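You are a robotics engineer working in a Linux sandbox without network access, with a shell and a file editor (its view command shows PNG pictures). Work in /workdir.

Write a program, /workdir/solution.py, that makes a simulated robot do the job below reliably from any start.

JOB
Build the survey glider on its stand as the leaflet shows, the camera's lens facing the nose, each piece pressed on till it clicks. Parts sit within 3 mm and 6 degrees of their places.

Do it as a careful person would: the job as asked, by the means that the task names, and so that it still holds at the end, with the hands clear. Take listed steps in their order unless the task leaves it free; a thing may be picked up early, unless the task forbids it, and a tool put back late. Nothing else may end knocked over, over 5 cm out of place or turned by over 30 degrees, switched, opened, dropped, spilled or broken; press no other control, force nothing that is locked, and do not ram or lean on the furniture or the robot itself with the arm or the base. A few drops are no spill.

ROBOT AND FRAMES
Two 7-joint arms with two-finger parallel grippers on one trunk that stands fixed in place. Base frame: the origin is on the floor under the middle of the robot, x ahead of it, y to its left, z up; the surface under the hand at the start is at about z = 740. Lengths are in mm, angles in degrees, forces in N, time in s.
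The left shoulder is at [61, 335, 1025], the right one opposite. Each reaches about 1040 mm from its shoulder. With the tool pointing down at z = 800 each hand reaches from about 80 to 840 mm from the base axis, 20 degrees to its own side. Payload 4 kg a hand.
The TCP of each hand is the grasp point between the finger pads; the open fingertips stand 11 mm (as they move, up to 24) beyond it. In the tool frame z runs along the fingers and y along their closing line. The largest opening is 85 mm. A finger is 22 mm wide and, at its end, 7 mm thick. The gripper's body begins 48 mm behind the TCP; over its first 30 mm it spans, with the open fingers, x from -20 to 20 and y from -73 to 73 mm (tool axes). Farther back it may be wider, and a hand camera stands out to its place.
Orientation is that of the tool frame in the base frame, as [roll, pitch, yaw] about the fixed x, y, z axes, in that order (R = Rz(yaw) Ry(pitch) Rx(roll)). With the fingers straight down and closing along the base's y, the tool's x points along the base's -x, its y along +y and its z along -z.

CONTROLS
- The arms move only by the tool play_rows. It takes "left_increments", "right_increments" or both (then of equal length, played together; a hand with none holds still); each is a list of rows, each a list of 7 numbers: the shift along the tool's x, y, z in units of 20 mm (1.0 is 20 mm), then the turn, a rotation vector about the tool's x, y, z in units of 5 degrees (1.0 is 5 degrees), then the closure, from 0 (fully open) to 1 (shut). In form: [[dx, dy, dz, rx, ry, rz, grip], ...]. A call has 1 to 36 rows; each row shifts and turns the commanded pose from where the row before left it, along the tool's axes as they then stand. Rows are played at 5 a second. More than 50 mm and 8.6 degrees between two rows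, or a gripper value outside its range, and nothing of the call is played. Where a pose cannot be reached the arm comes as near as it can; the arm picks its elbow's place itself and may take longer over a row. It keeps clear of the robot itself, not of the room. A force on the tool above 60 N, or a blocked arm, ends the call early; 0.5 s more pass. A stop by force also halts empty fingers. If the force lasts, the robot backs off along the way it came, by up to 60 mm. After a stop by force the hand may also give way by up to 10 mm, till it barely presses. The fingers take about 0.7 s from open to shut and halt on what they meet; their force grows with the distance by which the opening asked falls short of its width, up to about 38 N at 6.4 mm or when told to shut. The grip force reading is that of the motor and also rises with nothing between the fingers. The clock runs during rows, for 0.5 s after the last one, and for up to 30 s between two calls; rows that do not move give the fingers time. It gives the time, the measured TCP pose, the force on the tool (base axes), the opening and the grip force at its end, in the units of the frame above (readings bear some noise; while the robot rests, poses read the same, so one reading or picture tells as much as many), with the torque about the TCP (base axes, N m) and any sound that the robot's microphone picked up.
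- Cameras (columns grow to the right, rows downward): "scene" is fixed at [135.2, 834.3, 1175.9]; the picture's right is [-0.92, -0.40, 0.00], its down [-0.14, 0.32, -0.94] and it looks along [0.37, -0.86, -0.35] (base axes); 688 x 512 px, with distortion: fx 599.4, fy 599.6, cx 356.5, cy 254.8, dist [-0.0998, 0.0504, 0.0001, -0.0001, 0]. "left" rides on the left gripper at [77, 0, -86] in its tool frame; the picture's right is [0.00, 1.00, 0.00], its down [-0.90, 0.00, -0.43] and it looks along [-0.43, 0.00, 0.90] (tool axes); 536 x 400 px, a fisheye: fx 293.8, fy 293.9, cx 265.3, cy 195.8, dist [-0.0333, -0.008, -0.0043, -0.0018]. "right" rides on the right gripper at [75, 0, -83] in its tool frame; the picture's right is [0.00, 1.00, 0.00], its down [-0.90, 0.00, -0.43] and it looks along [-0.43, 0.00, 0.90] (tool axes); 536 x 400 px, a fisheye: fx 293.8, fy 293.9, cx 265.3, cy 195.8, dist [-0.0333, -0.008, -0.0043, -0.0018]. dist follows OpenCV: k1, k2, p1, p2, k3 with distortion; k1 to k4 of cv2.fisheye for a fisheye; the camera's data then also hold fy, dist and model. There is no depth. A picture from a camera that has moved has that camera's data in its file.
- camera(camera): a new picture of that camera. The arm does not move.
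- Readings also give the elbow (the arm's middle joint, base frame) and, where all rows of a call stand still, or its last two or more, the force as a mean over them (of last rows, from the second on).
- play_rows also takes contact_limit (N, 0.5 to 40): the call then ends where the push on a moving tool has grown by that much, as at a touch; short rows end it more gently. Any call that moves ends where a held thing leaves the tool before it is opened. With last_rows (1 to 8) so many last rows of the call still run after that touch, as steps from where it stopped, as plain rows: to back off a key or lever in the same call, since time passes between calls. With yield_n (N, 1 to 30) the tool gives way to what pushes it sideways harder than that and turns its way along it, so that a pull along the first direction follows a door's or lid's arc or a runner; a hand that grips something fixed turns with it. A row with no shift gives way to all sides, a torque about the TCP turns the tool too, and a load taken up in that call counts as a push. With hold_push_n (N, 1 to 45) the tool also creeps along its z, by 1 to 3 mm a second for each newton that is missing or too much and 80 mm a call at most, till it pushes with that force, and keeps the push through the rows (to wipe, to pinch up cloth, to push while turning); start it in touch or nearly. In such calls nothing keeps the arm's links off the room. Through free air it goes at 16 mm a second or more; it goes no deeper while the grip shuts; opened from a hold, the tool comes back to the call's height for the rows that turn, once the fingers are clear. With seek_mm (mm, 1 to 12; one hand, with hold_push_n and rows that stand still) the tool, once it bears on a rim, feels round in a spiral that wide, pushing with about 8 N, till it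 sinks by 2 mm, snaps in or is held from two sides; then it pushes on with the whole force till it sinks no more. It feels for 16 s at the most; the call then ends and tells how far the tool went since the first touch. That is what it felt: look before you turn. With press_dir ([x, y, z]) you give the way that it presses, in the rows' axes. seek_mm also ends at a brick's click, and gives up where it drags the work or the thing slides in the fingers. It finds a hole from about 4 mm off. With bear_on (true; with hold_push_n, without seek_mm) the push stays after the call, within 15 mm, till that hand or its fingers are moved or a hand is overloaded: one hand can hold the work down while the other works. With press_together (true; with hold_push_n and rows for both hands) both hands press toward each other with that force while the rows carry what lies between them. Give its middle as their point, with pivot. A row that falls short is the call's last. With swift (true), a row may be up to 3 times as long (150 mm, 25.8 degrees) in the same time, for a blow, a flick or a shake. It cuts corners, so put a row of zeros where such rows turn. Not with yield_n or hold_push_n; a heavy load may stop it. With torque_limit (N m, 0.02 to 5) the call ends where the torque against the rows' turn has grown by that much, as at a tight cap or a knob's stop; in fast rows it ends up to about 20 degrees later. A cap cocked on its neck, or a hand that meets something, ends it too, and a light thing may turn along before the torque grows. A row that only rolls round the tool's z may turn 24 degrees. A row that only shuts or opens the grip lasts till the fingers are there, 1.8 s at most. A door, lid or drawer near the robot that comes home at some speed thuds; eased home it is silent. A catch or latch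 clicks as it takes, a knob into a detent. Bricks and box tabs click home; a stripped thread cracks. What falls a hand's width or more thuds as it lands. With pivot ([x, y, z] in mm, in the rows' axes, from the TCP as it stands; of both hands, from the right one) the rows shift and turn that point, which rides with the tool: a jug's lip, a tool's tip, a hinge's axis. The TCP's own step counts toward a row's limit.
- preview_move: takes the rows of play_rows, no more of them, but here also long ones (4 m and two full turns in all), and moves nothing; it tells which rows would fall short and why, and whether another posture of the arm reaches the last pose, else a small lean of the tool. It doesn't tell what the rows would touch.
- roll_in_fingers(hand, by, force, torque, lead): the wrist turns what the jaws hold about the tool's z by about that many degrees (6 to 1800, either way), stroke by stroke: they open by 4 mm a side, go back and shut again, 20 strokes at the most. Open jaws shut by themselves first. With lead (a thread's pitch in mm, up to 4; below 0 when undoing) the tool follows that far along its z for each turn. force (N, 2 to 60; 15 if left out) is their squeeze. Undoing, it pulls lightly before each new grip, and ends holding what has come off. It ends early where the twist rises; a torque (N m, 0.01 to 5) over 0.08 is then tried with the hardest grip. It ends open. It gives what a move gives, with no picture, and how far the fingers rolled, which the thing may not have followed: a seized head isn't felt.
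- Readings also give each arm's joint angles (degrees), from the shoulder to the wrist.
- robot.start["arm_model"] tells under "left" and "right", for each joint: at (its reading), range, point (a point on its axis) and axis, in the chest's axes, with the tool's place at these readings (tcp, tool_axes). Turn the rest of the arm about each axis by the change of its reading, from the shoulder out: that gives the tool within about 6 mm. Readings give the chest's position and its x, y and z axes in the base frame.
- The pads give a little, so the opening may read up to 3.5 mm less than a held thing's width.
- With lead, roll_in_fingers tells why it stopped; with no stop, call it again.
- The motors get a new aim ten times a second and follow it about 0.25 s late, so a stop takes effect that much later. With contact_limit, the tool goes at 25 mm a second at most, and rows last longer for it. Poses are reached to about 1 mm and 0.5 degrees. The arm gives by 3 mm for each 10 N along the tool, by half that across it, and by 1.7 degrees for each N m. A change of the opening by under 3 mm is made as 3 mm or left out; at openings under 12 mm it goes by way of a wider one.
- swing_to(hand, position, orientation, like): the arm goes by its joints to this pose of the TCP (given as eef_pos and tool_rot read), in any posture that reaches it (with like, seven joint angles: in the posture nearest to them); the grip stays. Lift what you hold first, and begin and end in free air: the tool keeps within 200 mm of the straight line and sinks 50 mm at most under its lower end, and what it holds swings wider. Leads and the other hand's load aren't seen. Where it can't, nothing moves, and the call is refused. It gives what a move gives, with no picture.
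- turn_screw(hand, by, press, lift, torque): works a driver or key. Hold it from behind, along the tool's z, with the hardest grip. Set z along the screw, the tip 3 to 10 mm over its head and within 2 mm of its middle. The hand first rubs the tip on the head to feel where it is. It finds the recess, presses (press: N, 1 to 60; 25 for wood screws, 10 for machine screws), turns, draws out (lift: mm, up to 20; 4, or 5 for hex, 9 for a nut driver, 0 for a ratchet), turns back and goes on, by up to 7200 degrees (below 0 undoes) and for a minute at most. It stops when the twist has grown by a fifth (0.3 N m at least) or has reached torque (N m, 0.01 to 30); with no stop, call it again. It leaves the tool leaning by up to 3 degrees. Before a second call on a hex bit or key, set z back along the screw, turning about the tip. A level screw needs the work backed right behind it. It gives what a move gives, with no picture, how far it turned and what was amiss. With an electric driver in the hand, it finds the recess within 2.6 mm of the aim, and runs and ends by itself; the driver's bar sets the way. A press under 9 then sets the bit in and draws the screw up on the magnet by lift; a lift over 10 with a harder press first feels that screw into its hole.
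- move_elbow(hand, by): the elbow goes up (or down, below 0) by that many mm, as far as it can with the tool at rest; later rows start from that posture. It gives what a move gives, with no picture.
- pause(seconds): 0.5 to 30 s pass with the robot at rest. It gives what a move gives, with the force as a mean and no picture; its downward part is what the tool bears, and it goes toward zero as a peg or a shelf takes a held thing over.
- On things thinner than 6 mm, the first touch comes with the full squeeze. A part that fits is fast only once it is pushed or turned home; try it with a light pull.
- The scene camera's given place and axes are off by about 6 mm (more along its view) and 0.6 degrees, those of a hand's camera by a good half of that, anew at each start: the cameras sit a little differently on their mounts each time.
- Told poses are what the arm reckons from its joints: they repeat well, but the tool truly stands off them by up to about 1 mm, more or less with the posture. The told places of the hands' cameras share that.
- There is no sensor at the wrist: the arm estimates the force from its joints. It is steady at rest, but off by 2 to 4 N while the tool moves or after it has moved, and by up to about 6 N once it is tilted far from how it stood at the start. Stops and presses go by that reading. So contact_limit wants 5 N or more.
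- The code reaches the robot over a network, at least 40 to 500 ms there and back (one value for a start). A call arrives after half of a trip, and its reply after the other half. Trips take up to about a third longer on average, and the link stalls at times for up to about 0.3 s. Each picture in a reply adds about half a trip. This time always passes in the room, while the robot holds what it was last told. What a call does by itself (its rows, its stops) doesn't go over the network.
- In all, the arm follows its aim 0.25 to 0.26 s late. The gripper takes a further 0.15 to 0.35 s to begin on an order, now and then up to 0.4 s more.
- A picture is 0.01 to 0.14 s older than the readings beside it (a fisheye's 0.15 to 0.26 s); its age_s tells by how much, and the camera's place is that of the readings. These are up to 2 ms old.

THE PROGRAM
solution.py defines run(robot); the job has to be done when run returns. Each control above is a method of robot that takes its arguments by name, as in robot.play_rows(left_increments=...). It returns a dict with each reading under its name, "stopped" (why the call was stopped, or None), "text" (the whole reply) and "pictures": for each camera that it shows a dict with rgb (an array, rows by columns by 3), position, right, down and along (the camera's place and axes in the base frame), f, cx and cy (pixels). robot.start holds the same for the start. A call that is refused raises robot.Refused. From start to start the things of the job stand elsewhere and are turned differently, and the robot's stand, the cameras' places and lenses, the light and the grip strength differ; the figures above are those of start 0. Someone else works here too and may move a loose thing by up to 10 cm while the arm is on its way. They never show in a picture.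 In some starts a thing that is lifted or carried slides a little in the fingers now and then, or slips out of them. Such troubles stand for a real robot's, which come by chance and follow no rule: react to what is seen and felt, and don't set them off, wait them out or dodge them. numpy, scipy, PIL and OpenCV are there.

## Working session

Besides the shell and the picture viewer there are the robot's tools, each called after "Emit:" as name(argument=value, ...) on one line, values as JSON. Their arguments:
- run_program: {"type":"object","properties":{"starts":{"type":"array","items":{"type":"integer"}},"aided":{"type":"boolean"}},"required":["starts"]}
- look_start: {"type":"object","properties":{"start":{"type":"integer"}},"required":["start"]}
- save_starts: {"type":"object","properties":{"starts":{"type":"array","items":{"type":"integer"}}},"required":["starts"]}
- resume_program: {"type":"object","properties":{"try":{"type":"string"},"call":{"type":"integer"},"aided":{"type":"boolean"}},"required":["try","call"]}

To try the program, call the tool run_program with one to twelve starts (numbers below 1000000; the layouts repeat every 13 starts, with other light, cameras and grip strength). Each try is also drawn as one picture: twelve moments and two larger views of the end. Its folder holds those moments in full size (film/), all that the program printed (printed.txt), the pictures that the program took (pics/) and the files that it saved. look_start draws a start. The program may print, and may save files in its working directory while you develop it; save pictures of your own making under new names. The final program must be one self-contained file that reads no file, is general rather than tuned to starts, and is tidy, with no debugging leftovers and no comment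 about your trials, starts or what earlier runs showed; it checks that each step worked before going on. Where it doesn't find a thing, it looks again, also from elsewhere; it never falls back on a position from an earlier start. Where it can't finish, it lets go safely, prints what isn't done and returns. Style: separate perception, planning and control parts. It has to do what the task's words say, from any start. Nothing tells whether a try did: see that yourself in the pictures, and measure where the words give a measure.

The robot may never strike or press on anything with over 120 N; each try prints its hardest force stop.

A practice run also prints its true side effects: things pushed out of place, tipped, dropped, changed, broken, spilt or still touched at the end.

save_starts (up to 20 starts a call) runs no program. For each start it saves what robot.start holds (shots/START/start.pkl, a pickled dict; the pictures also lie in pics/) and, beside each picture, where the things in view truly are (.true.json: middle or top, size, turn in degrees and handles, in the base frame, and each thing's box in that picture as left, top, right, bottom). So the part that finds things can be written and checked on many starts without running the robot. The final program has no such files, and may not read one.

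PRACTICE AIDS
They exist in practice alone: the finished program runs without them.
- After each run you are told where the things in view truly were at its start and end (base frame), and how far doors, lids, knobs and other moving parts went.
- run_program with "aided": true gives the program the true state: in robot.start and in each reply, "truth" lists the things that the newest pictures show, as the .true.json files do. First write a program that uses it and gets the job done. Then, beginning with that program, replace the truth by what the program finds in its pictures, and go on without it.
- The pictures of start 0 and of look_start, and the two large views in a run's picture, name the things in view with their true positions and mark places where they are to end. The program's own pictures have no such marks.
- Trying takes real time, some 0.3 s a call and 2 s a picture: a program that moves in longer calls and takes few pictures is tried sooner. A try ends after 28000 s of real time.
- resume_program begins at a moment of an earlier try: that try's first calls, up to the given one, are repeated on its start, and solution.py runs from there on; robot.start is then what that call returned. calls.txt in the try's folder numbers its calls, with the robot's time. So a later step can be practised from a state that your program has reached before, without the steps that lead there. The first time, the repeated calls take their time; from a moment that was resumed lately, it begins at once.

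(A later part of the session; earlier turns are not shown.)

```bash
cd /workdir; cat src/a_geometry.py src/b_models.py
```

```text
"""Builds the survey glider on its stand.

Every piece is found in the hand cameras by fitting a model of its outline, picked up, passed to the
other hand if it lies on its side, lined up over its seat under both cameras and pressed on till it
clicks. Lengths are in mm, angles in degrees, forces in N; a pose is a 4 x 4 matrix.
"""
import contextlib
import copy
import functools
import heapq
import itertools
import re
from dataclasses import dataclass, field, replace

import cv2
import numpy as np
from scipy.linalg import block_diag
from scipy.spatial import ConvexHull
from scipy.spatial.transform import Rotation

# ======================================================================================================
# Geometry
# ======================================================================================================

X, Y, Z = np.eye(3)


def unit(v):
    v = np.asarray(v, float)
    return v / np.maximum(np.linalg.norm(v, axis=-1, keepdims=True), 1e-12)


def pose(rotation=np.eye(3), at=(0, 0, 0)):
    matrix = np.eye(4)
    matrix[:3, :3], matrix[:3, 3] = rotation, at
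    return matrix


def shift(v):
    return pose(at=v)


def turn(vector, about=(0, 0, 0)):
    """The turn by a rotation vector (degrees) about a point."""
    rotation = Rotation.from_rotvec(np.radians(vector)).as_matrix()
    return pose(rotation, np.asarray(about, float) - rotation @ about)


def turn_between(a, b):
    """The rotation vector (degrees, base axes) that takes the axes of pose a to those of pose b."""
    return np.degrees(Rotation.from_matrix(b[:3, :3] @ a[:3, :3].T).as_rotvec())


def frame(y, z, at=(0, 0, 0)):
    """The pose with this z axis, and with its y axis as near to y as can be."""
    z = unit(z)
    x = unit(np.cross(y, z))
    return pose(np.column_stack([x, np.cross(z, x), z]), at)


def inverse(matrix):
    return pose(matrix[:3, :3].T, -matrix[:3, :3].T @ matrix[:3, 3])


def apply(matrix, points):
    return np.asarray(points, float) @ matrix[:3, :3].T + matrix[:3, 3]


def angle(a, b):
    return float(np.degrees(np.arccos(np.clip(unit(a) @ unit(b), -1, 1))))


def apart(a, b, point=(0, 0, 0)):
    """How far two poses of a thing differ: the distance at one of its points, and the angle."""
    return float(np.linalg.norm(apply(a, point) - apply(b, point))), float(np.linalg.norm(turn_between(a, b)))


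def offset(a, b, point=(0, 0, 0)):
    """The shift of a point and the turn that lead from one pose of a thing to another."""
    return np.r_[apply(b, point) - apply(a, point), turn_between(a, b)]


def ramp(value, low, high):
    return np.clip((value - low) / (high - low), 0, 1)


class Solid:
    """A convex piece of one colour, with its face planes and with points sampled along its edges."""

    def __init__(self, colour, corners, spacing=2.0):
        self.colour, self.corners = colour, np.asarray(corners, float)
        hull = ConvexHull(self.corners)
        self.planes = np.unique(hull.equations.round(6), axis=0)
        self.centre = (self.corners.min(0) + self.corners.max(0)) / 2
        self.radius = np.linalg.norm(self.corners - self.centre, axis=1).max()
        face, slot = np.nonzero(hull.neighbors > np.arange(len(hull.neighbors))[:, None])
        sides = np.stack([hull.equations[face, :3], hull.equations[hull.neighbors[face, slot], :3]], 1)
        ends = np.stack([hull.simplices[face, (slot + 1) % 3], hull.simplices[face, (slot + 2) % 3]], 1)
        bent = (sides[:, 0] * sides[:, 1]).sum(1) < 0.99999
        sides, ends = sides[bent], ends[bent]
        lengths = np.linalg.norm(self.corners[ends[:, 1]] - self.corners[ends[:, 0]], axis=1)
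        counts = np.maximum(1, np.round(lengths / spacing)).astype(int)
        edge = np.repeat(np.arange(len(ends)), counts)
        self.ends, self.sides = ends[edge], sides[edge]
        self.share = np.concatenate([(np.arange(n) + 0.5) / n for n in counts])[:, None]
        span = self.corners[self.ends[:, 1]] - self.corners[self.ends[:, 0]]
        self.points = self.corners[self.ends[:, 0]] + self.share * span
        self.steps = span / counts[edge, None]
        self.skin = np.vstack([self.corners, self.points])

    def distance(self, points):
        """Signed distance of points; too small rather than too large beside an edge."""
        return (points @ self.planes[:, :3].T + self.planes[:, 3]).max(-1)

    def entry(self, eye, rays):
        """How far each unit ray from the eye goes till it enters; infinite where it misses."""
        result = np.full(len(rays), np.inf)
        offset = self.centre - eye
        near = np.nonzero(offset @ offset - (rays @ offset) ** 2 < self.radius ** 2)[0]
        if len(near):
            slope = rays[near] @ self.planes[:, :3].T
            depth = -(self.planes[:, :3] @ eye + self.planes[:, 3]) / np.where(slope == 0, 1e-12, slope)
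            enter = np.where(slope < 0, depth, -np.inf).max(1)
            leave = np.where(slope >= 0, depth, np.inf).min(1)
            result[near] = np.where((enter < leave) & (enter > 0), enter, np.inf)
        return result


class Shape:
    """A rigid thing made of convex solids. The first solid has the thing's main colour."""

    def __init__(self, solids):
        self.solids = solids
        self.corners = np.vstack([solid.corners for solid in solids])
        self.centre = (self.corners.min(0) + self.corners.max(0)) / 2
        self.radius = np.linalg.norm(self.corners - self.centre, axis=1).max()
        self.centres = np.array([solid.centre for solid in solids])
        self.radii = np.array([solid.radius for solid in solids])


def gap(shape, place, others, limit=15.0):
    """The clearance, up to limit, between a placed shape and a list of (shape, pose); below 0 in overlap."""
    best = limit
    for other, other_place in others:
        there = inverse(other_place) @ place
        centres = apply(there, shape.centres)
        loose = np.linalg.norm(centres[:, None] - other.centres, axis=2) - shape.radii[:, None] - other.radii
        back = inverse(there)
        for i, j in zip(*np.nonzero(loose < best)):
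            a, b = shape.solids[i], other.solids[j]
            if b.distance(centres[i]) - a.radius > best or a.distance(apply(back, b.centre)) - b.radius > best:
                continue
            for solid, points in ((b, apply(there, a.skin)), (a, apply(back, b.skin))):
                points = points[((points - solid.centre) ** 2).sum(1) < (solid.radius + max(best, 0)) ** 2]
                if len(points):
                    best = min(best, solid.distance(points).min())
    return float(best)


def circle(radius, centre=(0, 0), sides=24):
    around = np.linspace(0, 2 * np.pi, sides, endpoint=False)
    return np.column_stack([np.cos(around), np.sin(around)]) * radius + centre


def rounded(half_x, half_y, radius, sides=16):
    """The outline of a rectangle with round corners."""
    return np.vstack([circle(radius, (sx * (half_x - radius), sy * (half_y - radius)), sides)
                      for sx in (-1, 1) for sy in (-1, 1)])


def stack(*layers):
    """The corners of (outline, height) layers."""
    return np.vstack([np.column_stack([outline, np.full(len(outline), z)]) for outline, z in layers])


def prism(outline, bottom, top):
    return stack((outline, bottom), (outline, top))


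def box(xs, ys, zs):
    return np.array(list(itertools.product(xs, ys, zs)), float)


def lathe(profile, centre=(0, 0), sides=24):
    """The corners of a round thing with a profile of (radius, height)."""
    return stack(*[(circle(radius, centre, sides), z) for radius, z in profile])


# ======================================================================================================
# Models: the gripper, the workplace and the kit
# ======================================================================================================

TABLE_TOP, BOARD_TOP = 740.0, 748.6
FULL_OPENING = 85.0


def fingertip(opening):
    """How far the fingertips stand beyond the TCP."""
    return np.sqrt(57.49 ** 2 - (opening / 2 - 5.6) ** 2) - 33.2


def plate(outline, half_thickness):
    """The corners of an outline in y and z, given a thickness along x."""
    return prism(np.array(outline, float), -half_thickness, half_thickness)[:, [2, 0, 1]]


def gripper(opening):
    """A hand with its camera and wrist, in the tool frame."""
    return gripper_at(round(min(max(opening, 0), FULL_OPENING)))


@functools.lru_cache(None)
def gripper_at(opening):
    h, tip = opening / 2, fingertip(opening)
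    knee = (55 + 7 * np.sqrt(opening / FULL_OPENING), -70 - 24 * opening / FULL_OPENING)
    finger = [plate([(h, tip), (h + 7, tip), (h + 7, tip - 37.5), (h, tip - 37.5)], 11),
              plate([(h + 7, tip - 2), (h + 10, tip - 3), (h + 15, tip - 37), (h + 7, tip - 37)], 8),
              plate([(h + 1, tip - 38), (h + 16, tip - 37), (h + 30, tip - 52), (h + 1, tip - 52)], 14),
              plate(np.vstack([circle(6.5, (h + 7, tip - 45), 8), circle(7, (13, -84), 8)]), 19.5),
              plate(np.vstack([circle(7, (h + 26, tip - 57), 8), circle(7, knee, 8), [(24, -96)]]), 14)]
    body = [stack((rounded(28, 32, 5, 4), -72), (circle(38, sides=12), -92), (circle(40, sides=12), -140)),
            prism(circle(48, sides=12), -350, -135),
            box((-54, -30), (-22, 22), (-120, -80)),
            box((30, 84), (-47, 47), (-165, -133))]
    camera = [box((30, 68), (-8, 8), (-122, -98)),
              apply(shift((82, 0, -97)) @ turn((0, -25.5, 0)), box((-16, 16), (-16, 16), (-16, 8)))]
    pieces = finger + [corners * [1, -1, 1] for corners in finger] + body + camera
    return Shape([Solid("dark", corners, 3 if i < 10 else 12) for i, corners in enumerate(pieces)])


def fingers(opening):
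    """What a hand's own camera sees of it."""
    return Shape(gripper(opening).solids[:11])


PADS = Shape([Solid("dark", box((-10, 10), (side * 42.5, side * 49.6), (-26.6, 10.9))) for side in (-1, 1)])


def hub(bottom=0.0, top=19.2):
    """A piece with round ends that goes over two pins."""
    return prism(np.vstack([circle(9.3, (10, 0)), circle(9.3, (-10, 0))]), bottom, top)


def aerofoil(y, front, back, top):
    chord = back - front
    return [(front, y, 2.4), (front, y, 0.55 * top + 0.5), (front + 0.15 * chord, y, top), (front + 0.4 * chord, y, top),
            (back, y, 3.4), (back, y, 2.4), (front + 0.35 * chord, y, 0)]


def pin(colour, length):
    shaft = lathe([(5.6, 0.2), (5.9, 0.6), (5.9, length - 0.6), (5.6, length - 0.2)])
    return [Solid(colour, shaft), Solid(colour, lathe([(5.9, 17.4), (7.3, 19), (7.3, 20.6), (5.9, 22.2)]))]


def wing(side, tip_colour, lug):
    tip = [(x, y, z) for y in (186.1, 190.3) for x, z in ((12, 0), (-25.3, 0), (-10.1, 26.6), (-28.3, 26.6))]
    pieces = [("white", aerofoil(25.7, 27, -27.8, 9) + aerofoil(186.1, 12, -25.3, 7.4)),
              ("white", box((-19, 19), (10, 25.7), (0, 19.2))), ("white", hub(*lug)),
              ("white", box((-14, 14), (5, 11), lug)), (tip_colour, tip)]
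    return [Solid(colour, np.multiply(corners, [1, side, 1])) for colour, corners in pieces]


def beam():
    nose = [(x, y * side) for x, y in ((110, 9.3), (120, 6.8), (126, 4.4), (129.6, 0.8)) for side in (-1, 1)]
    rings = [Solid("blue", prism(circle(8.9, (x, 0)), 18, 19.1)) for x in (40, 20, -60, -80)]
    return [Solid("red", prism(np.vstack([circle(9.3, (-100, 0)), nose]), 0, 19)), *rings]


def stand():
    posts = [Solid("grey", prism(circle(8.7, (x, 0)), 9, 49.8)) for x in (-100, 100)]
    pegs = [Solid(None, lathe([(6, 49.8), (6, 66), (4.5, 67.6)], (x, 0))) for x in (-100, 100)]
    return [Solid("grey", prism(rounded(121.6, 37.2, 8.6), 0.4, 9.2), 3), *posts, *pegs]


def tailplane():
    blade = np.array(aerofoil(8, 17.4, -19.1, 7) + aerofoil(72.3, -2, -24.3, 7))
    return [Solid("white", hub()), Solid("white", blade), Solid("white", blade * [1, -1, 1])]


def fin():
    blade = [(x, y, z) for y in (-2.7, 2.7) for x, z in ((18.6, 19.2), (-18.7, 19.2), (-10.2, 69.7), (-29.9, 69.7))]
    return [Solid("red", hub(0, 20)), Solid("red", blade)]


def canopy():
    layers = ((1, 0), (1, 10), (0.97, 17.8), (0.85, 23), (0.62, 26.7), (0.28, 28.7))
    return [Solid("teal", stack(*[(circle(size, sides=32) * [19.6, 11.6], z) for size, z in layers]))]


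def pod():
    body = stack((rounded(14, 12.9, 2), 0.4), (rounded(14, 12.9, 2), 28), (rounded(12.9, 11.8, 2), 29.1))
    return [Solid("yellow", body), Solid("dark", plate(circle(7.6, (0, 18.2)), 3.75) + [17.75, 0, 0]),
            Solid("dark", prism(circle(6.5), 0.35, 1))]


BOARD = Shape([Solid("board", box((-145.3, 145.3), (-385.5, 385.5), (-0.1, 0)), 8)])
GROUND = Shape([Solid(None, box((-150, 150), (-390, 390), (-60, 0)), 10),
                Solid(None, box((-400, 900), (-900, 900), (-60, TABLE_TOP - BOARD_TOP)), 500)])
RACK = Shape([Solid("wood", box((-125.8, -99), (-315.8, -115.2), (0, 12.4)), 3)])
LEAFLET = Shape([Solid("white", [(x, y, z) for y in (-210, 210) for x, z in ((0, 8), (2, 8), (148, 265), (150, 265))], 8),
                 Solid(None, [(x, y, z) for y in (-210, 210) for x, z in ((3, 0), (150, 262), (195, 0))], 40)])


SHIFTING, PASSING, PRESSING = range(3)


@dataclass(eq=False)
class Grip:
    """A way to hold a piece, in the piece's frame: the closing line, the way the fingers point and the spot
    between their tips. use is the most that the grip is good for."""
    use: int
    closing: np.ndarray
    pointing: np.ndarray
    tips: tuple
    width: float
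    cost: float = 0.0


@dataclass(eq=False)
class Grasp:
    """A grip made definite: tool is the TCP's pose in the piece's frame. Twins of one grasp share their family."""
    grip: Grip
    tool: np.ndarray
    cost: float
    family: tuple


@dataclass(eq=False)
class Kind:
    """A kind of piece. Its x axis points to the glider's nose, z up, and the origin is under its hole or holes.

    ups are the ways up it can lie, the usual one first; twins are the turns that leave it the same.
    """
    name: str
    shape: Shape
    ups: list
    grips: list
    twins: list = field(default_factory=lambda: [np.eye(4)])
    count: int = 1

    @property
    def colour(self):
        return self.shape.solids[0].colour

    def grasps(self):
        """Each grip on each twin, with the camera on either side, straight and leaning about the closing line."""
        found = {}
        for grip, lean, half, twin in itertools.product(self.grips, (0, 10, -10, 20, -20), (0, 180), self.twins):
            tips = frame(grip.closing, grip.pointing, grip.tips) @ shift(-Z * 11 * abs(np.sin(np.radians(lean))))
            tool = twin @ tips @ turn(Z * half) @ turn(Y * lean) @ shift(-Z * fingertip(grip.width))
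            grasp = Grasp(grip, tool, grip.cost + abs(lean) / 30, (grip, lean, half))
            found.setdefault(tuple(tool.round(2).ravel()), grasp)
        return list(found.values())

    def resting(self, up):
        """The pose that puts the piece this way up on z = 0, with its middle over the origin."""
        up = unit(up)
        place = turn(unit(np.cross(up, Z) + 1e-9 * X) * angle(up, Z))
        middle = apply(place, self.shape.centre)
        return shift((-middle[0], -middle[1], -apply(place, self.shape.corners)[:, 2].min())) @ place


def spins(count, flip_about=None):
    """Equal turns about z; with flip_about, also those after a turn end over end about that height."""
    turns = [turn(Z * 360 * i / count) for i in range(count)]
    return turns if flip_about is None else turns + [t @ turn(Y * 180, Z * flip_about) for t in turns]


def from_sides(use, closing, x, depth, z, width, cost=0.0):
    """The grips from the left and from the right whose tips reach that far beyond the piece's middle plane."""
    return [Grip(use, closing, side * Y, (x, side * depth, z), width, cost) for side in (-1, 1)]


def beam_grips():
    grips = [Grip(PRESSING, Y, -Z, (x, 0, 4), 18.6, cost) for x, cost in ((5, 0), (-15, 0.3), (25, 0.3))]
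    for x in (-45, 60):
        grips += [Grip(PASSING, Y, -Z, (x, 0, 4), 18.6), Grip(PASSING, Y, Z, (x, 0, 15), 18.6),
                  *from_sides(PASSING, Z, x, 5.5, 9.5, 19)]
    return grips


def wing_grips(side, tips):
    return [Grip(PRESSING, X, -Z, (0, side * 5, tips), 38.6), Grip(PRESSING, X, -Z, (0, side * 10, tips), 38.6, 0.4),
            Grip(SHIFTING, X, -Z, (-2.5, side * 75, 1.5), 50), Grip(PASSING, X, Z, (-2.5, side * 75, 12), 50)]


def pin_grips(length):
    return [Grip(PRESSING, Y, -Z, (0, 0, 24), 11.8), Grip(PRESSING, Y, -Z, (4, 0, 24), 11.8, 0.3),
            Grip(PASSING, X, -Y, (0, -4.5, 5), 11.8), Grip(PASSING, X, -Y, (0, -4.5, 1), 11.8, 0.3),
            Grip(PASSING, Y, Z, (0, 0, 16.5), 11.8),
            *[Grip(SHIFTING, X, -Y, (0, -4.5, z), 11.8) for z in (34, length - 5)],
            *[Grip(SHIFTING, Z, -Y, (x, -4, length / 2), length, 0.3 + abs(x) / 8) for x in (0, 8, -8)]]


STAND = Kind("stand", Shape(stand()), [Z], [], spins(2))
BEAM = Kind("beam", Shape(beam()), [Z, Y, -Y, -Z], beam_grips())
GREEN_WING = Kind("green-tipped wing", Shape(wing(-1, "green", (0, 9.8))), [Z, (0, -0.04, -1)], wing_grips(-1, 4))
RED_WING = Kind("red-tipped wing", Shape(wing(1, "red", (9.8, 19.6))), [Z, (0, 0.04, -1)], wing_grips(1, 11.5))
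TAILPLANE = Kind("tailplane", Shape(tailplane()), [Z, (0, 0.24, -1), (0, -0.24, -1)],
                 [Grip(PRESSING, Y, -Z, (0, 0, 8.5), 18.6), Grip(PRESSING, X, -Z, (0, 0, 4), 38.6, 1.2),
                  Grip(PASSING, X, Z, (0, 0, 14), 38.6)])
FIN = Kind("fin", Shape(fin()), [(0, 1, -0.125), (0, -1, -0.125), Z],
           [Grip(PRESSING, Y, -Z, (0, 0, 5), 18.6), Grip(PRESSING, Y, -Z, (-3, 0, 21.5), 5.4, 0.3),
            *from_sides(PASSING, X, 0, 6.5, 7, 38.6), *from_sides(SHIFTING, Z, -12, 3, 34.8, 69.7, 0.5)])
CLAMP = Kind("wing clamp", Shape([Solid("orange", hub())]), [Z, Y],
             [Grip(PRESSING, Y, -Z, (0, 0, 4), 18.6), Grip(PRESSING, X, -Z, (0, 0, 4), 38.6, 1.2),
              Grip(PASSING, X, -Y, (0, -6, 6), 38.6), Grip(SHIFTING, Z, -Y, (0, -6, 9.6), 19.2)], spins(2, 9.6))
POD = Kind("camera pod", Shape(pod()), [Z, Y, -Y, X, -Z],
           [Grip(PRESSING, Y, -Z, (0, 0, 5), 25.8), Grip(PRESSING, Y, -Z, (0, 0, 15), 25.8, 0.6),
            Grip(SHIFTING, X, -Z, (3.75, 0, 8), 35.5), Grip(PASSING, X, Z, (3.75, 0, 24), 35.5),
            Grip(PASSING, Y, Z, (0, 0, 10), 25.8, 0.5), Grip(PASSING, Y, -X, (-9, 0, -1), 25.8),
            Grip(SHIFTING, Z, -X, (-9, 0, 14.7), 28.7), *from_sides(PASSING, X, 3.75, 7, 12, 35.5),
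            *from_sides(SHIFTING, Z, 0, 8, 14.7, 28.7)])
CANOPY = Kind("canopy", Shape(canopy()), [(0, 1, -0.05), Z, -Z],
              [Grip(PRESSING, Y, -Z, (0, 0, 3), 23.2), Grip(PRESSING, Y, -Z, (0, 0, 7), 23.2, 0.3),
               Grip(PASSING, X, -Y, (0, -7, 7), 39.2), Grip(SHIFTING, Z, -Y, (0, -7, 14.3), 28.7, 0.5),
               Grip(PASSING, X, Z, (0, 0, 17), 39.2)], spins(2))
LONG_PIN = Kind("long pin", Shape(pin("blue", 59.6)), [(0, 1, -0.038), Z, -Z], pin_grips(59.6), spins(4), 4)
SHORT_PIN = Kind("short pin", Shape(pin("dark", 39.6)), [Y, Z], pin_grips(39.6), spins(4, 19.8), 2)
KINDS = [STAND, GREEN_WING, RED_WING, TAILPLANE, BEAM, FIN, CLAMP, POD, CANOPY, LONG_PIN, SHORT_PIN]


@dataclass(eq=False)
class Step:
    """A line of the leaflet: a piece, its seat in the beam's frame and how far it slides on to get there.

    aside is how far to the left it is held on the way, to keep it off the edge of its neighbour.
    """
    name: str
    kind: Kind
    seat: tuple
    stroke: float
    aside: float = 0.0


def hole(number, height=0.0):
    return 100.0 - 20 * number, 0.0, height


POST_HEIGHT = 50.3
STEPS = [Step("beam on the stand", BEAM, hole(5), 17.6),
         *[Step(f"long pin in hole {n}", LONG_PIN, hole(n), 20) for n in (3, 4, 8, 9)],
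         *[Step(f"short pin in hole {n}", SHORT_PIN, hole(n), 20) for n in (1, 6)],
         Step("green-tipped wing", GREEN_WING, hole(3.5, 20), 40),
         Step("red-tipped wing", RED_WING, hole(3.5, 20), 30, 0.6),
         Step("wing clamp", CLAMP, hole(3.5, 40), 20),
         Step("tailplane", TAILPLANE, hole(8.5, 20), 40),
         Step("fin", FIN, hole(8.5, 40), 20),
         Step("canopy", CANOPY, hole(1, 20), 20),
         Step("camera pod", POD, hole(6, 20), 20)]
```

```bash
cd /workdir; cat src/e_plan.py
```

```text
# ======================================================================================================
# Planning: the scene, and ways through it
# ======================================================================================================

@dataclass(eq=False)
class Piece:
    """A loose piece. It has no place while it is missing or in a hand."""
    kind: Kind
    place: np.ndarray = None


@dataclass
class Hold:
    """A piece in a hand; inside is its pose in the tool frame."""
    hand: str
    piece: Piece
    inside: np.ndarray
    grip: Grip
    passed: bool = False


class Scene:
    """What is known of the workplace. base is the beam's frame on the stand; built lists (kind, seat) in that frame."""

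    def __init__(self, arms):
        self.arms = arms
        self.board = self.leaflet = self.base = self.hold = None
        self.built, self.to_do = [(STAND, (0, 0, -POST_HEIGHT))], list(STEPS)
        self.loose = [Piece(kind) for kind in KINDS if kind is not STAND for _ in range(kind.count)]

    def missing(self):
        return [piece for piece in self.loose if piece.place is None and not (self.hold and self.hold.piece is piece)]

    def mark_done(self, step, piece, seat):
        self.to_do.remove(step)
        self.loose.remove(piece)
        self.built.append((step.kind, step.seat))
        if step.kind is BEAM:
            self.base = self.base @ seat

    def surroundings(self, but=()):
        """The (shape, pose) of all that stands on the table, apart from the glider."""
        return [(RACK, self.board), (LEAFLET, self.leaflet),
                *[(piece.kind.shape, piece.place) for piece in self.loose if piece.place is not None and piece not in but]]

    def glider(self):
        return [] if self.base is None else [(kind.shape, self.base @ shift(seat)) for kind, seat in self.built]

    def things(self, but=()):
        return self.surroundings(but) + self.glider()

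    def obstacles(self, but=()):
        return [(GROUND, self.board), *self.things(but)]

    def hand(self, hand, tool=None, opening=None):
        """The (shape, pose) of a hand and of what it holds; as it stands now, unless told otherwise."""
        tool = self.arms.tool(hand) if tool is None else tool
        parts = [(gripper(self.arms.opening(hand) if opening is None else opening), tool)]
        if self.hold and self.hold.hand == hand:
            parts.append((self.hold.piece.kind.shape, tool @ self.hold.inside))
        return parts


def arms_touch(tools):
    """Whether the forearms and wrists come too near each other with the hands at these poses."""
    lines = []
    for hand, tool in tools.items():
        arm = posture(hand, tool)
        lines.append(np.vstack([np.linspace(arm.elbow, arm.wrist, 7), np.linspace(arm.wrist, apply(tool, -190 * Z), 3)]))
    return np.linalg.norm(lines[0][:, None] - lines[1], axis=2).min() < 140


def plan_route(scene, hand, goal, opening):
    """The legs (pose, long way round) of a short and clear way to a pose, or None. A held piece is carried low."""
    start, idle = scene.arms.tool(hand), scene.arms.tool(other(hand))
    obstacles = scene.obstacles() + scene.hand(other(hand))
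    carrying = bool(scene.hold) and scene.hold.hand == hand

    def room(tool):
        return min(gap(shape, place, obstacles) for shape, place in scene.hand(hand, tool, opening))

    ends = [(tool, min(room(tool), 12) - 1) for tool in (start, goal)]
    crowded = arms_touch({hand: start, other(hand): idle})

    def passable(tool):
        margin = min(12, *[least + 0.12 * np.linalg.norm(tool[:3, 3] - end[:3, 3]) for end, least in ends])
        near_start = np.linalg.norm(tool[:3, 3] - start[:3, 3]) < 120
        return room(tool) > margin and (crowded and near_start or not arms_touch({hand: tool, other(hand): idle}))

    def length(a, b, long_way=False):
        distance, twist = apart(a, b)
        height = max(0, (a[2, 3] + b[2, 3]) / 2 - 880) * carrying
        return max(distance, 3 * (360 - twist if long_way else twist)) + 2 * height + 80

    stops = [goal, start, home(hand)]
    for end in (start, goal):
        inward = unit((SHOULDER * [1, SIDE[hand], 0] - end[:3, 3]) * [1, 1, 0])
        stops += [shift(Z * 45) @ end, shift(Z * 100) @ end, end @ shift(-Z * 80), shift(170 * Z + 110 * inward) @ end,
                  *[shift(70 * aside) @ end for aside in (X, -X, Y, -Y)], frame(end[:3, 1], -Z, end[:3, 3] + 50 * Z)]
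    queue, reached, order = [(0.0, 0, 0.0, 1, 1, scene.arms.joints(hand), [])], set(), itertools.count(1)
    while queue:
        _, _, cost, last, here, joints, legs = heapq.heappop(queue)
        if legs and here not in reached:
            poses = between(stops[last], stops[here], 20, 6, legs[-1][1])[1:]
            joints = settled(hand, follow(hand, joints, poses), stops[here])
            if joints is None or not all(map(passable, poses[::-1])):
                continue
        if here == 0:
            return legs
        for there, long_way in itertools.product(set(range(len(stops))) - reached - {here}, (False, True)):
            if here not in reached and (not long_way or apart(stops[here], stops[there])[1] > 50):
                total = cost + length(stops[here], stops[there], long_way)
                ahead = length(stops[there], goal) if there else 0
                heapq.heappush(queue, (total + ahead, next(order), total, here, there, joints, legs + [(stops[there], long_way)]))
        reached.add(here)
    return None


def viewpoints(scene, hand, mount, target, other_eye):
    """Poses from which a hand's camera sees a point from the side, across the other camera's sight; best first."""
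    obstacles, busy = scene.obstacles() + scene.hand(other(hand)), scene.arms.tool(other(hand))
    level, queue = np.array([1.0, 1, 0]), []
    for bearing, slope, distance in itertools.product(range(0, 360, 30), (22, 38), (180, 250)):
        sight = turn(Z * bearing) @ turn(Y * (90 + slope))
        eye = target - distance * sight[:3, 2]
        cost = 0.8 * abs(unit(sight[:3, 2] * level) @ unit((target - other_eye) * level)) + distance / 250 + slope / 80
        for roll, nod in itertools.product((0, 180, 70, -70, 125, -125), (8, 22, 36)):
            rotation = (sight @ turn(Z * roll) @ turn(Y * nod))[:3, :3]
            tool = pose(rotation, eye - rotation @ mount[:3, 3])
            arm = posture(hand, tool)
            if arm.strain < 0.8 and abs(arm.wrist[1]) < 560 and arm.wrist[2] > 960:
                queue.append((cost + 1.5 * arm.strain + abs(nod - 15) / 100 + apart(tool, scene.arms.tool(hand))[1] / 400, tool))
    marks = target + np.array(list(itertools.product((-8, 8), (-8, 8), (-12, 10))))
    for _, tool in sorted(queue, key=lambda entry: entry[0]):
        shape = gripper(FULL_OPENING)
        if (apply(tool, shape.corners)[:, 2].min() > BOARD_TOP + 70 and gap(shape, tool, obstacles, 25) > 20
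                and not arms_touch({hand: tool, other(hand): busy})
                and hidden(apply(tool, mount[:3, 3]), marks, [(fingers(FULL_OPENING), tool), *obstacles]).mean() < 0.3):
            yield tool


def hidden(eye, points, things):
    """Which points something hides from the eye, not counting what lies just around them."""
    rays, depth = unit(points - eye), np.linalg.norm(points - eye, axis=1)
    entries = [solid.entry(apply(inverse(place), eye), rays @ place[:3, :3]) for shape, place in things for solid in shape.solids]
    return np.min(entries, 0) < depth - 28


# ======================================================================================================
# Planning: picking, passing, seating and putting down
# ======================================================================================================

PASSING_COST, PUTTING_DOWN_COST, NUDGING_COST = 2.0, 8.0, 14.0


@dataclass
class Seating:
    """seat is the piece's pose in the beam's frame."""
    cost: float
    seat: np.ndarray


@dataclass
class Meeting:
    """place is where the piece is held out; grasp is how the other hand takes it."""
    cost: float
    place: np.ndarray
    grasp: Grasp


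@dataclass
class Pick:
    """The hand goes to the tool pose along its fingers, with these at this opening."""
    cost: float
    hand: str
    piece: Piece
    grasp: Grasp
    tool: np.ndarray
    opening: float


def backed_off(tool, opening, things):
    """The nearest pose back along the fingers at which they are clear of all things, as if they were shut too."""
    poses = [tool @ shift(-Z * back) for back in range(30, 101, 10)]
    return next((at for at in poses if all(gap(gripper(o), at, things) > 11 for o in (0, opening))), poses[-1])


def lookout(scene, hand, pick):
    """A pose above a grasp and a little aside, for a first close look."""
    poses = [shift(Z * height) @ pick.tool @ shift(Y * aside) for height in (80, 115, 55) for aside in (35, -35, 0)]
    return next((at for at in poses if posture(hand, at).strain < 0.85 and gap(gripper(FULL_OPENING), at, scene.obstacles()) > 12),
                backed_off(pick.tool, FULL_OPENING, scene.things()))


def on_line(tool, goal):
    """Whether a hand has only to go along its fingers to get to a pose."""
    return np.linalg.norm(apply(inverse(goal), tool[:3, 3])[:2]) < 3 and apart(tool, goal)[1] < 4


def gripped(grasp, before):
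    """A piece's pose in the tool frame once the pads have squared and centred it, from the pose before."""
    planned = inverse(grasp.tool)
    tips = apply(grasp.tool, Z * fingertip(grasp.grip.width))
    return shift((apply(before, tips) - apply(planned, tips)) * [1, 0, 1]) @ planned


def nearest_grasp(hold):
    """The grasp that a hold was meant to be."""
    return min((grasp for grasp in hold.piece.kind.grasps if grasp.grip is hold.grip),
               key=lambda grasp: sum(apart(grasp.tool, inverse(hold.inside))))


def cheapest(options):
    return min((option for option in options if option), key=lambda option: option.cost, default=None)


class StepPlanner:
    """Plans for one line of the leaflet, in the scene as it is known now."""

    def __init__(self, scene, step):
        self.scene, self.step, self.kind = scene, step, step.kind
        self.seatings, self.sequels = {}, {}

    def seating(self, hand, inside, width):
        """How a hand that holds the piece like this can press it on, or None."""
        obstacles, found = self.scene.obstacles(), []
        for twin in STAND.twins if self.kind is BEAM else self.kind.twins:
            seat = shift(self.step.seat) @ twin
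            tool = self.scene.base @ seat @ inverse(inside)
            lean = angle(tool[:3, 2], -Z)
            strain = max(posture(hand, shift(Z * height) @ tool).strain for height in (0, self.step.stroke + 25))
            if lean < 35 and strain < 0.92:
                rooms = [min(gap(gripper(opening), shift(Z * height) @ tool, obstacles, 4) for opening in (width, width + 10))
                         for height in (0, 7)]
                if rooms[1] > 0.5:
                    cost = 2 * strain ** 2 + lean / 60 + 1.5 * ramp(rooms[0], 2, -1)
                    found.append(Seating(cost + 0.6 * crowding(self.scene, self.scene.base @ seat) if self.kind is BEAM else cost, seat))
        return cheapest(found)

    def seating_with(self, hand, grasp):
        if (hand, grasp.family) not in self.seatings:
            self.seatings[hand, grasp.family] = self.seating(hand, inverse(grasp.tool), grasp.grip.width)
        return self.seatings[hand, grasp.family]

    def meeting(self, giver, inside, width, near):
        """How a hand that holds the piece like this can pass it to the other one for seating, or None."""
        giving, best = inverse(inside), None
        grips = [(gripper(width), giving), (gripper(width + 12), giving)]
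        options = [(grasp.cost + seating.cost, grasp) for grasp in self.kind.grasps
                   if grasp.grip.use == PRESSING and angle(grasp.tool[:3, 2], giving[:3, 2]) > 65
                   and (seating := self.seating_with(other(giver), grasp))]
        for cost, grasp in sorted(options, key=lambda option: option[0]):
            if best and cost > best.cost - 0.8:
                break
            room = gap(gripper(grasp.grip.width), grasp.tool, grips, 6)
            if room > 2 and (room := gap(gripper(grasp.grip.width + 14), grasp.tool, grips, room)) > 2:
                spot = self.meeting_place({giver: giving, other(giver): grasp.tool}, near)
                best = cheapest([best, spot and Meeting(cost + (6 - room) / 4 + spot[0], spot[1], grasp)])
        return best

    def meeting_place(self, tools, near):
        """The (cost, pose) of the piece, low over the board, at which both hands can hold it like this, or None."""
        left, right = tools["left"][:3, 2], tools["right"][:3, 2]
        vee = inverse(frame(right - left, 0.01 * tools["left"][:3, 0] - left - right, self.kind.shape.centre))
        points = [apply(self.scene.board, (x, y, z)) for x in (-50, 20) for y in (-240, -170, 170, 240) for z in (100, 150, 210)]
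        options = [(np.linalg.norm((point - near)[:2]) / 600 + (point[2] - BOARD_TOP - 100) / 100
                    + (abs(swing) + abs(pitch) + abs(roll)) / 200, point, swing, pitch, roll)
                   for point in points for swing in (0, 25, -25, 50, -50) for pitch in (0, 20, 45) for roll in (0, 15, -15)]
        obstacles, best = self.scene.obstacles(), None
        for cost, point, swing, pitch, roll in sorted(options, key=lambda option: option[0]):
            if best and cost > best[0] - 0.15:
                break
            place = shift(point) @ turn(Z * swing) @ turn(-Y * pitch) @ turn(X * roll) @ vee
            held, strain = {hand: place @ tool for hand, tool in tools.items()}, 0.0
            for hand, back in itertools.product(SIDE, (0, 70)):
                strain = strain if strain > 0.8 else max(strain, posture(hand, held[hand] @ shift(-Z * back)).strain)
            if strain > 0.8 or best and cost + 2 * strain ** 2 > best[0] or arms_touch(held):
                continue
            shapes = [(self.kind.shape, place), *[(gripper(50), tool) for tool in held.values()]]
            if all(gap(shape, at, obstacles, 25) > 20 and apply(at, shape.corners)[:, 2].min() > BOARD_TOP + 45
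                   for shape, at in shapes):
                best = cost + 2 * strain ** 2, place
        return best

    def sequel(self, hand, grasp, near):
        """What it costs to get the piece seated once this hand holds it like this."""
        if (hand, grasp.family) not in self.sequels:
            seating = grasp.grip.use == PRESSING and self.seating_with(hand, grasp)
            meeting = not seating and grasp.grip.use != SHIFTING and self.meeting(hand, inverse(grasp.tool), grasp.grip.width, near)
            self.sequels[hand, grasp.family] = (seating.cost if seating else PASSING_COST + meeting.cost if meeting
                                                else PUTTING_DOWN_COST)
        return self.sequels[hand, grasp.family]

    def pick(self, pieces, hands=tuple(SIDE), limit=np.inf):
        return plan_pick(self.scene, pieces, hands, limit, self.sequel)


def approach(scene, hand, piece, grasp):
    """How a hand can take a lying piece with this grasp, or None. At a cost, it may nudge other loose pieces."""
    width, tool = grasp.grip.width, piece.place @ grasp.tool
    rise = max(0.0, 1.2 - gap(gripper(width), tool, [(GROUND, scene.board)]))
    tool = shift(Z * rise) @ tool
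    strain = max(posture(hand, tool @ shift(-Z * back)).strain for back in (0, 60))
    if rise > 4 or strain > 0.92:
        return None
    itself, fixed, found = [(piece.kind.shape, piece.place)], scene.things(but=scene.loose), []
    for spare in (16, 9):
        opening = min(width + spare, FULL_OPENING)
        way = [(gripper(opening), tool @ shift(-Z * back)) for back in (0, 20, 45)] + [(gripper(width), tool)]
        if min(gap(shape, at, fixed, 2) for shape, at in way) > 1 and gap(*way[0], itself, 2) > 1:
            room = min(gap(shape, at, scene.things(but=[piece]), 7) for shape, at in way)
            cost = grasp.cost + 2 * strain ** 2 + rise / 4 + (spare < 16) / 2 + (7 - room) / 4 + NUDGING_COST * (room < 1.5)
            found += [Pick(cost, hand, piece, grasp, tool, opening)] * (room > -6)
    return cheapest(found)


def plan_pick(scene, pieces, hands=tuple(SIDE), limit=np.inf, sequel=None):
    """The best way to take one of these pieces, or None; sequel gives the cost of what has to follow a grasp."""
    options, best = [], None
    for piece, grasp in [(piece, grasp) for piece in pieces for grasp in piece.kind.grasps]:
        tool = piece.place @ grasp.tool
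        lean = angle(tool[:3, 2], -Z)
        for hand in hands if lean < 36 else ():
            effort = lean / 40 + max(0, -SIDE[hand] * tool[1, 3]) / 300 + apart(tool, scene.arms.tool(hand))[1] / 400
            least = effort + grasp.cost + 2 * posture(hand, tool).strain ** 2
            least += (PUTTING_DOWN_COST, PASSING_COST, 0)[grasp.grip.use] if sequel else 0
            options.append((least, effort, hand, piece, grasp))
    for least, effort, hand, piece, grasp in sorted(options, key=lambda option: option[0]):
        if least > (best.cost - 0.3 if best else limit):
            break
        if (pick := approach(scene, hand, piece, grasp)) and not (best and pick.cost + effort > best.cost):
            pick.cost += effort + (sequel(hand, grasp, piece.place[:3, 3]) if sequel else 0)
            best = cheapest([best, pick])
    return best if best and best.cost < limit else None


def planner_for(scene, kind):
    return StepPlanner(scene, next(step for step in scene.to_do if step.kind is kind))


@functools.lru_cache(None)
def shadow(step):
    """The room from a seated piece down to the board, in the beam's frame."""
    corners = step.kind.shape.corners + step.seat
    low, high = corners.min(0), corners.max(0)
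    return Shape([Solid(None, box((low[0], high[0]), (low[1], high[1]), (-POST_HEIGHT, high[2])), 6)])


def crowding(scene, base):
    """How much the pieces that are needed after the wings would lie in their shadow, with the beam at this pose."""
    shadows = [(shadow(step), base) for step in STEPS if step.kind in (GREEN_WING, RED_WING)]
    return sum(ramp(gap(piece.kind.shape, piece.place, shadows, 60), 60, 10) for piece in scene.loose
               if piece.place is not None and piece.kind not in (BEAM, LONG_PIN, SHORT_PIN, GREEN_WING))


def overshadowed(scene, step, pieces):
    """One of these pieces that would be hard to take once this step is done, or None."""
    later = copy.copy(scene)
    later.built = scene.built + [(step.kind, step.seat)]
    for piece in pieces if step.kind in (GREEN_WING, RED_WING, TAILPLANE) else ():
        room = gap(piece.kind.shape, piece.place, [(shadow(step), scene.base)], 80)
        if room < 80 and (now := planner_for(scene, piece.kind).pick([piece])):
            if room < 15 or not planner_for(later, piece.kind).pick([piece], limit=now.cost + 1.0):
                return piece
    return None


def blocking(scene, wanted, pieces):
    """One of these pieces that can be taken, and that keeps the fingers from one of the wanted ones, or None."""
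    for target, piece in itertools.product(wanted, pieces):
        if piece is not target and gap(piece.kind.shape, piece.place, [(target.kind.shape, target.place)], 60) < 60:
            without = copy.copy(scene)
            without.loose = [other_piece for other_piece in scene.loose if other_piece is not piece]
            if plan_pick(without, [target], limit=NUDGING_COST) and plan_pick(scene, [piece], limit=NUDGING_COST):
                return piece
    return None


def plan_put_down(scene):
    """A free place on the board for the held piece, if possible one from which it can be used; or None."""
    hold = scene.hold
    kind, here, planner = hold.piece.kind, scene.arms.tool(hold.hand), planner_for(scene, hold.piece.kind)
    ups = [twin[:3, :3] @ unit(up) for up in kind.ups for twin in kind.twins]
    rest = kind.resting(min(ups, key=lambda up: angle(up, -inverse(hold.inside)[:3, 2])))
    places = [scene.board @ shift((x, y, 0)) @ turn(Z * yaw) @ rest
              for x in range(-105, 106, 30) for y in range(-345, 346, 30) for yaw in range(0, 360, 45)]
    shadows = [(shadow(step), scene.base) for step in STEPS if step.kind in (GREEN_WING, RED_WING, TAILPLANE)]
    things, free = scene.things(), []
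    for place in sorted(places, key=lambda place: np.dot(apart(place @ inverse(hold.inside), here), (1, 0.5))):
        tool = place @ inverse(hold.inside)
        if (over_board(apply(place, kind.shape.corners), scene.board, -12).all() and gap(kind.shape, place, things, 26) > 22
                and posture(hold.hand, tool).strain < 0.7 and gap(gripper(hold.grip.width + 16), tool, things) > 8):
            free.append(place)
            if (gap(kind.shape, place, shadows, 25) > 20 and gap(gripper(FULL_OPENING), tool, shadows) > 5
                    and planner.pick([Piece(kind, place)], limit=PUTTING_DOWN_COST - 1)):
                return place
    return free[0] if free else None
```

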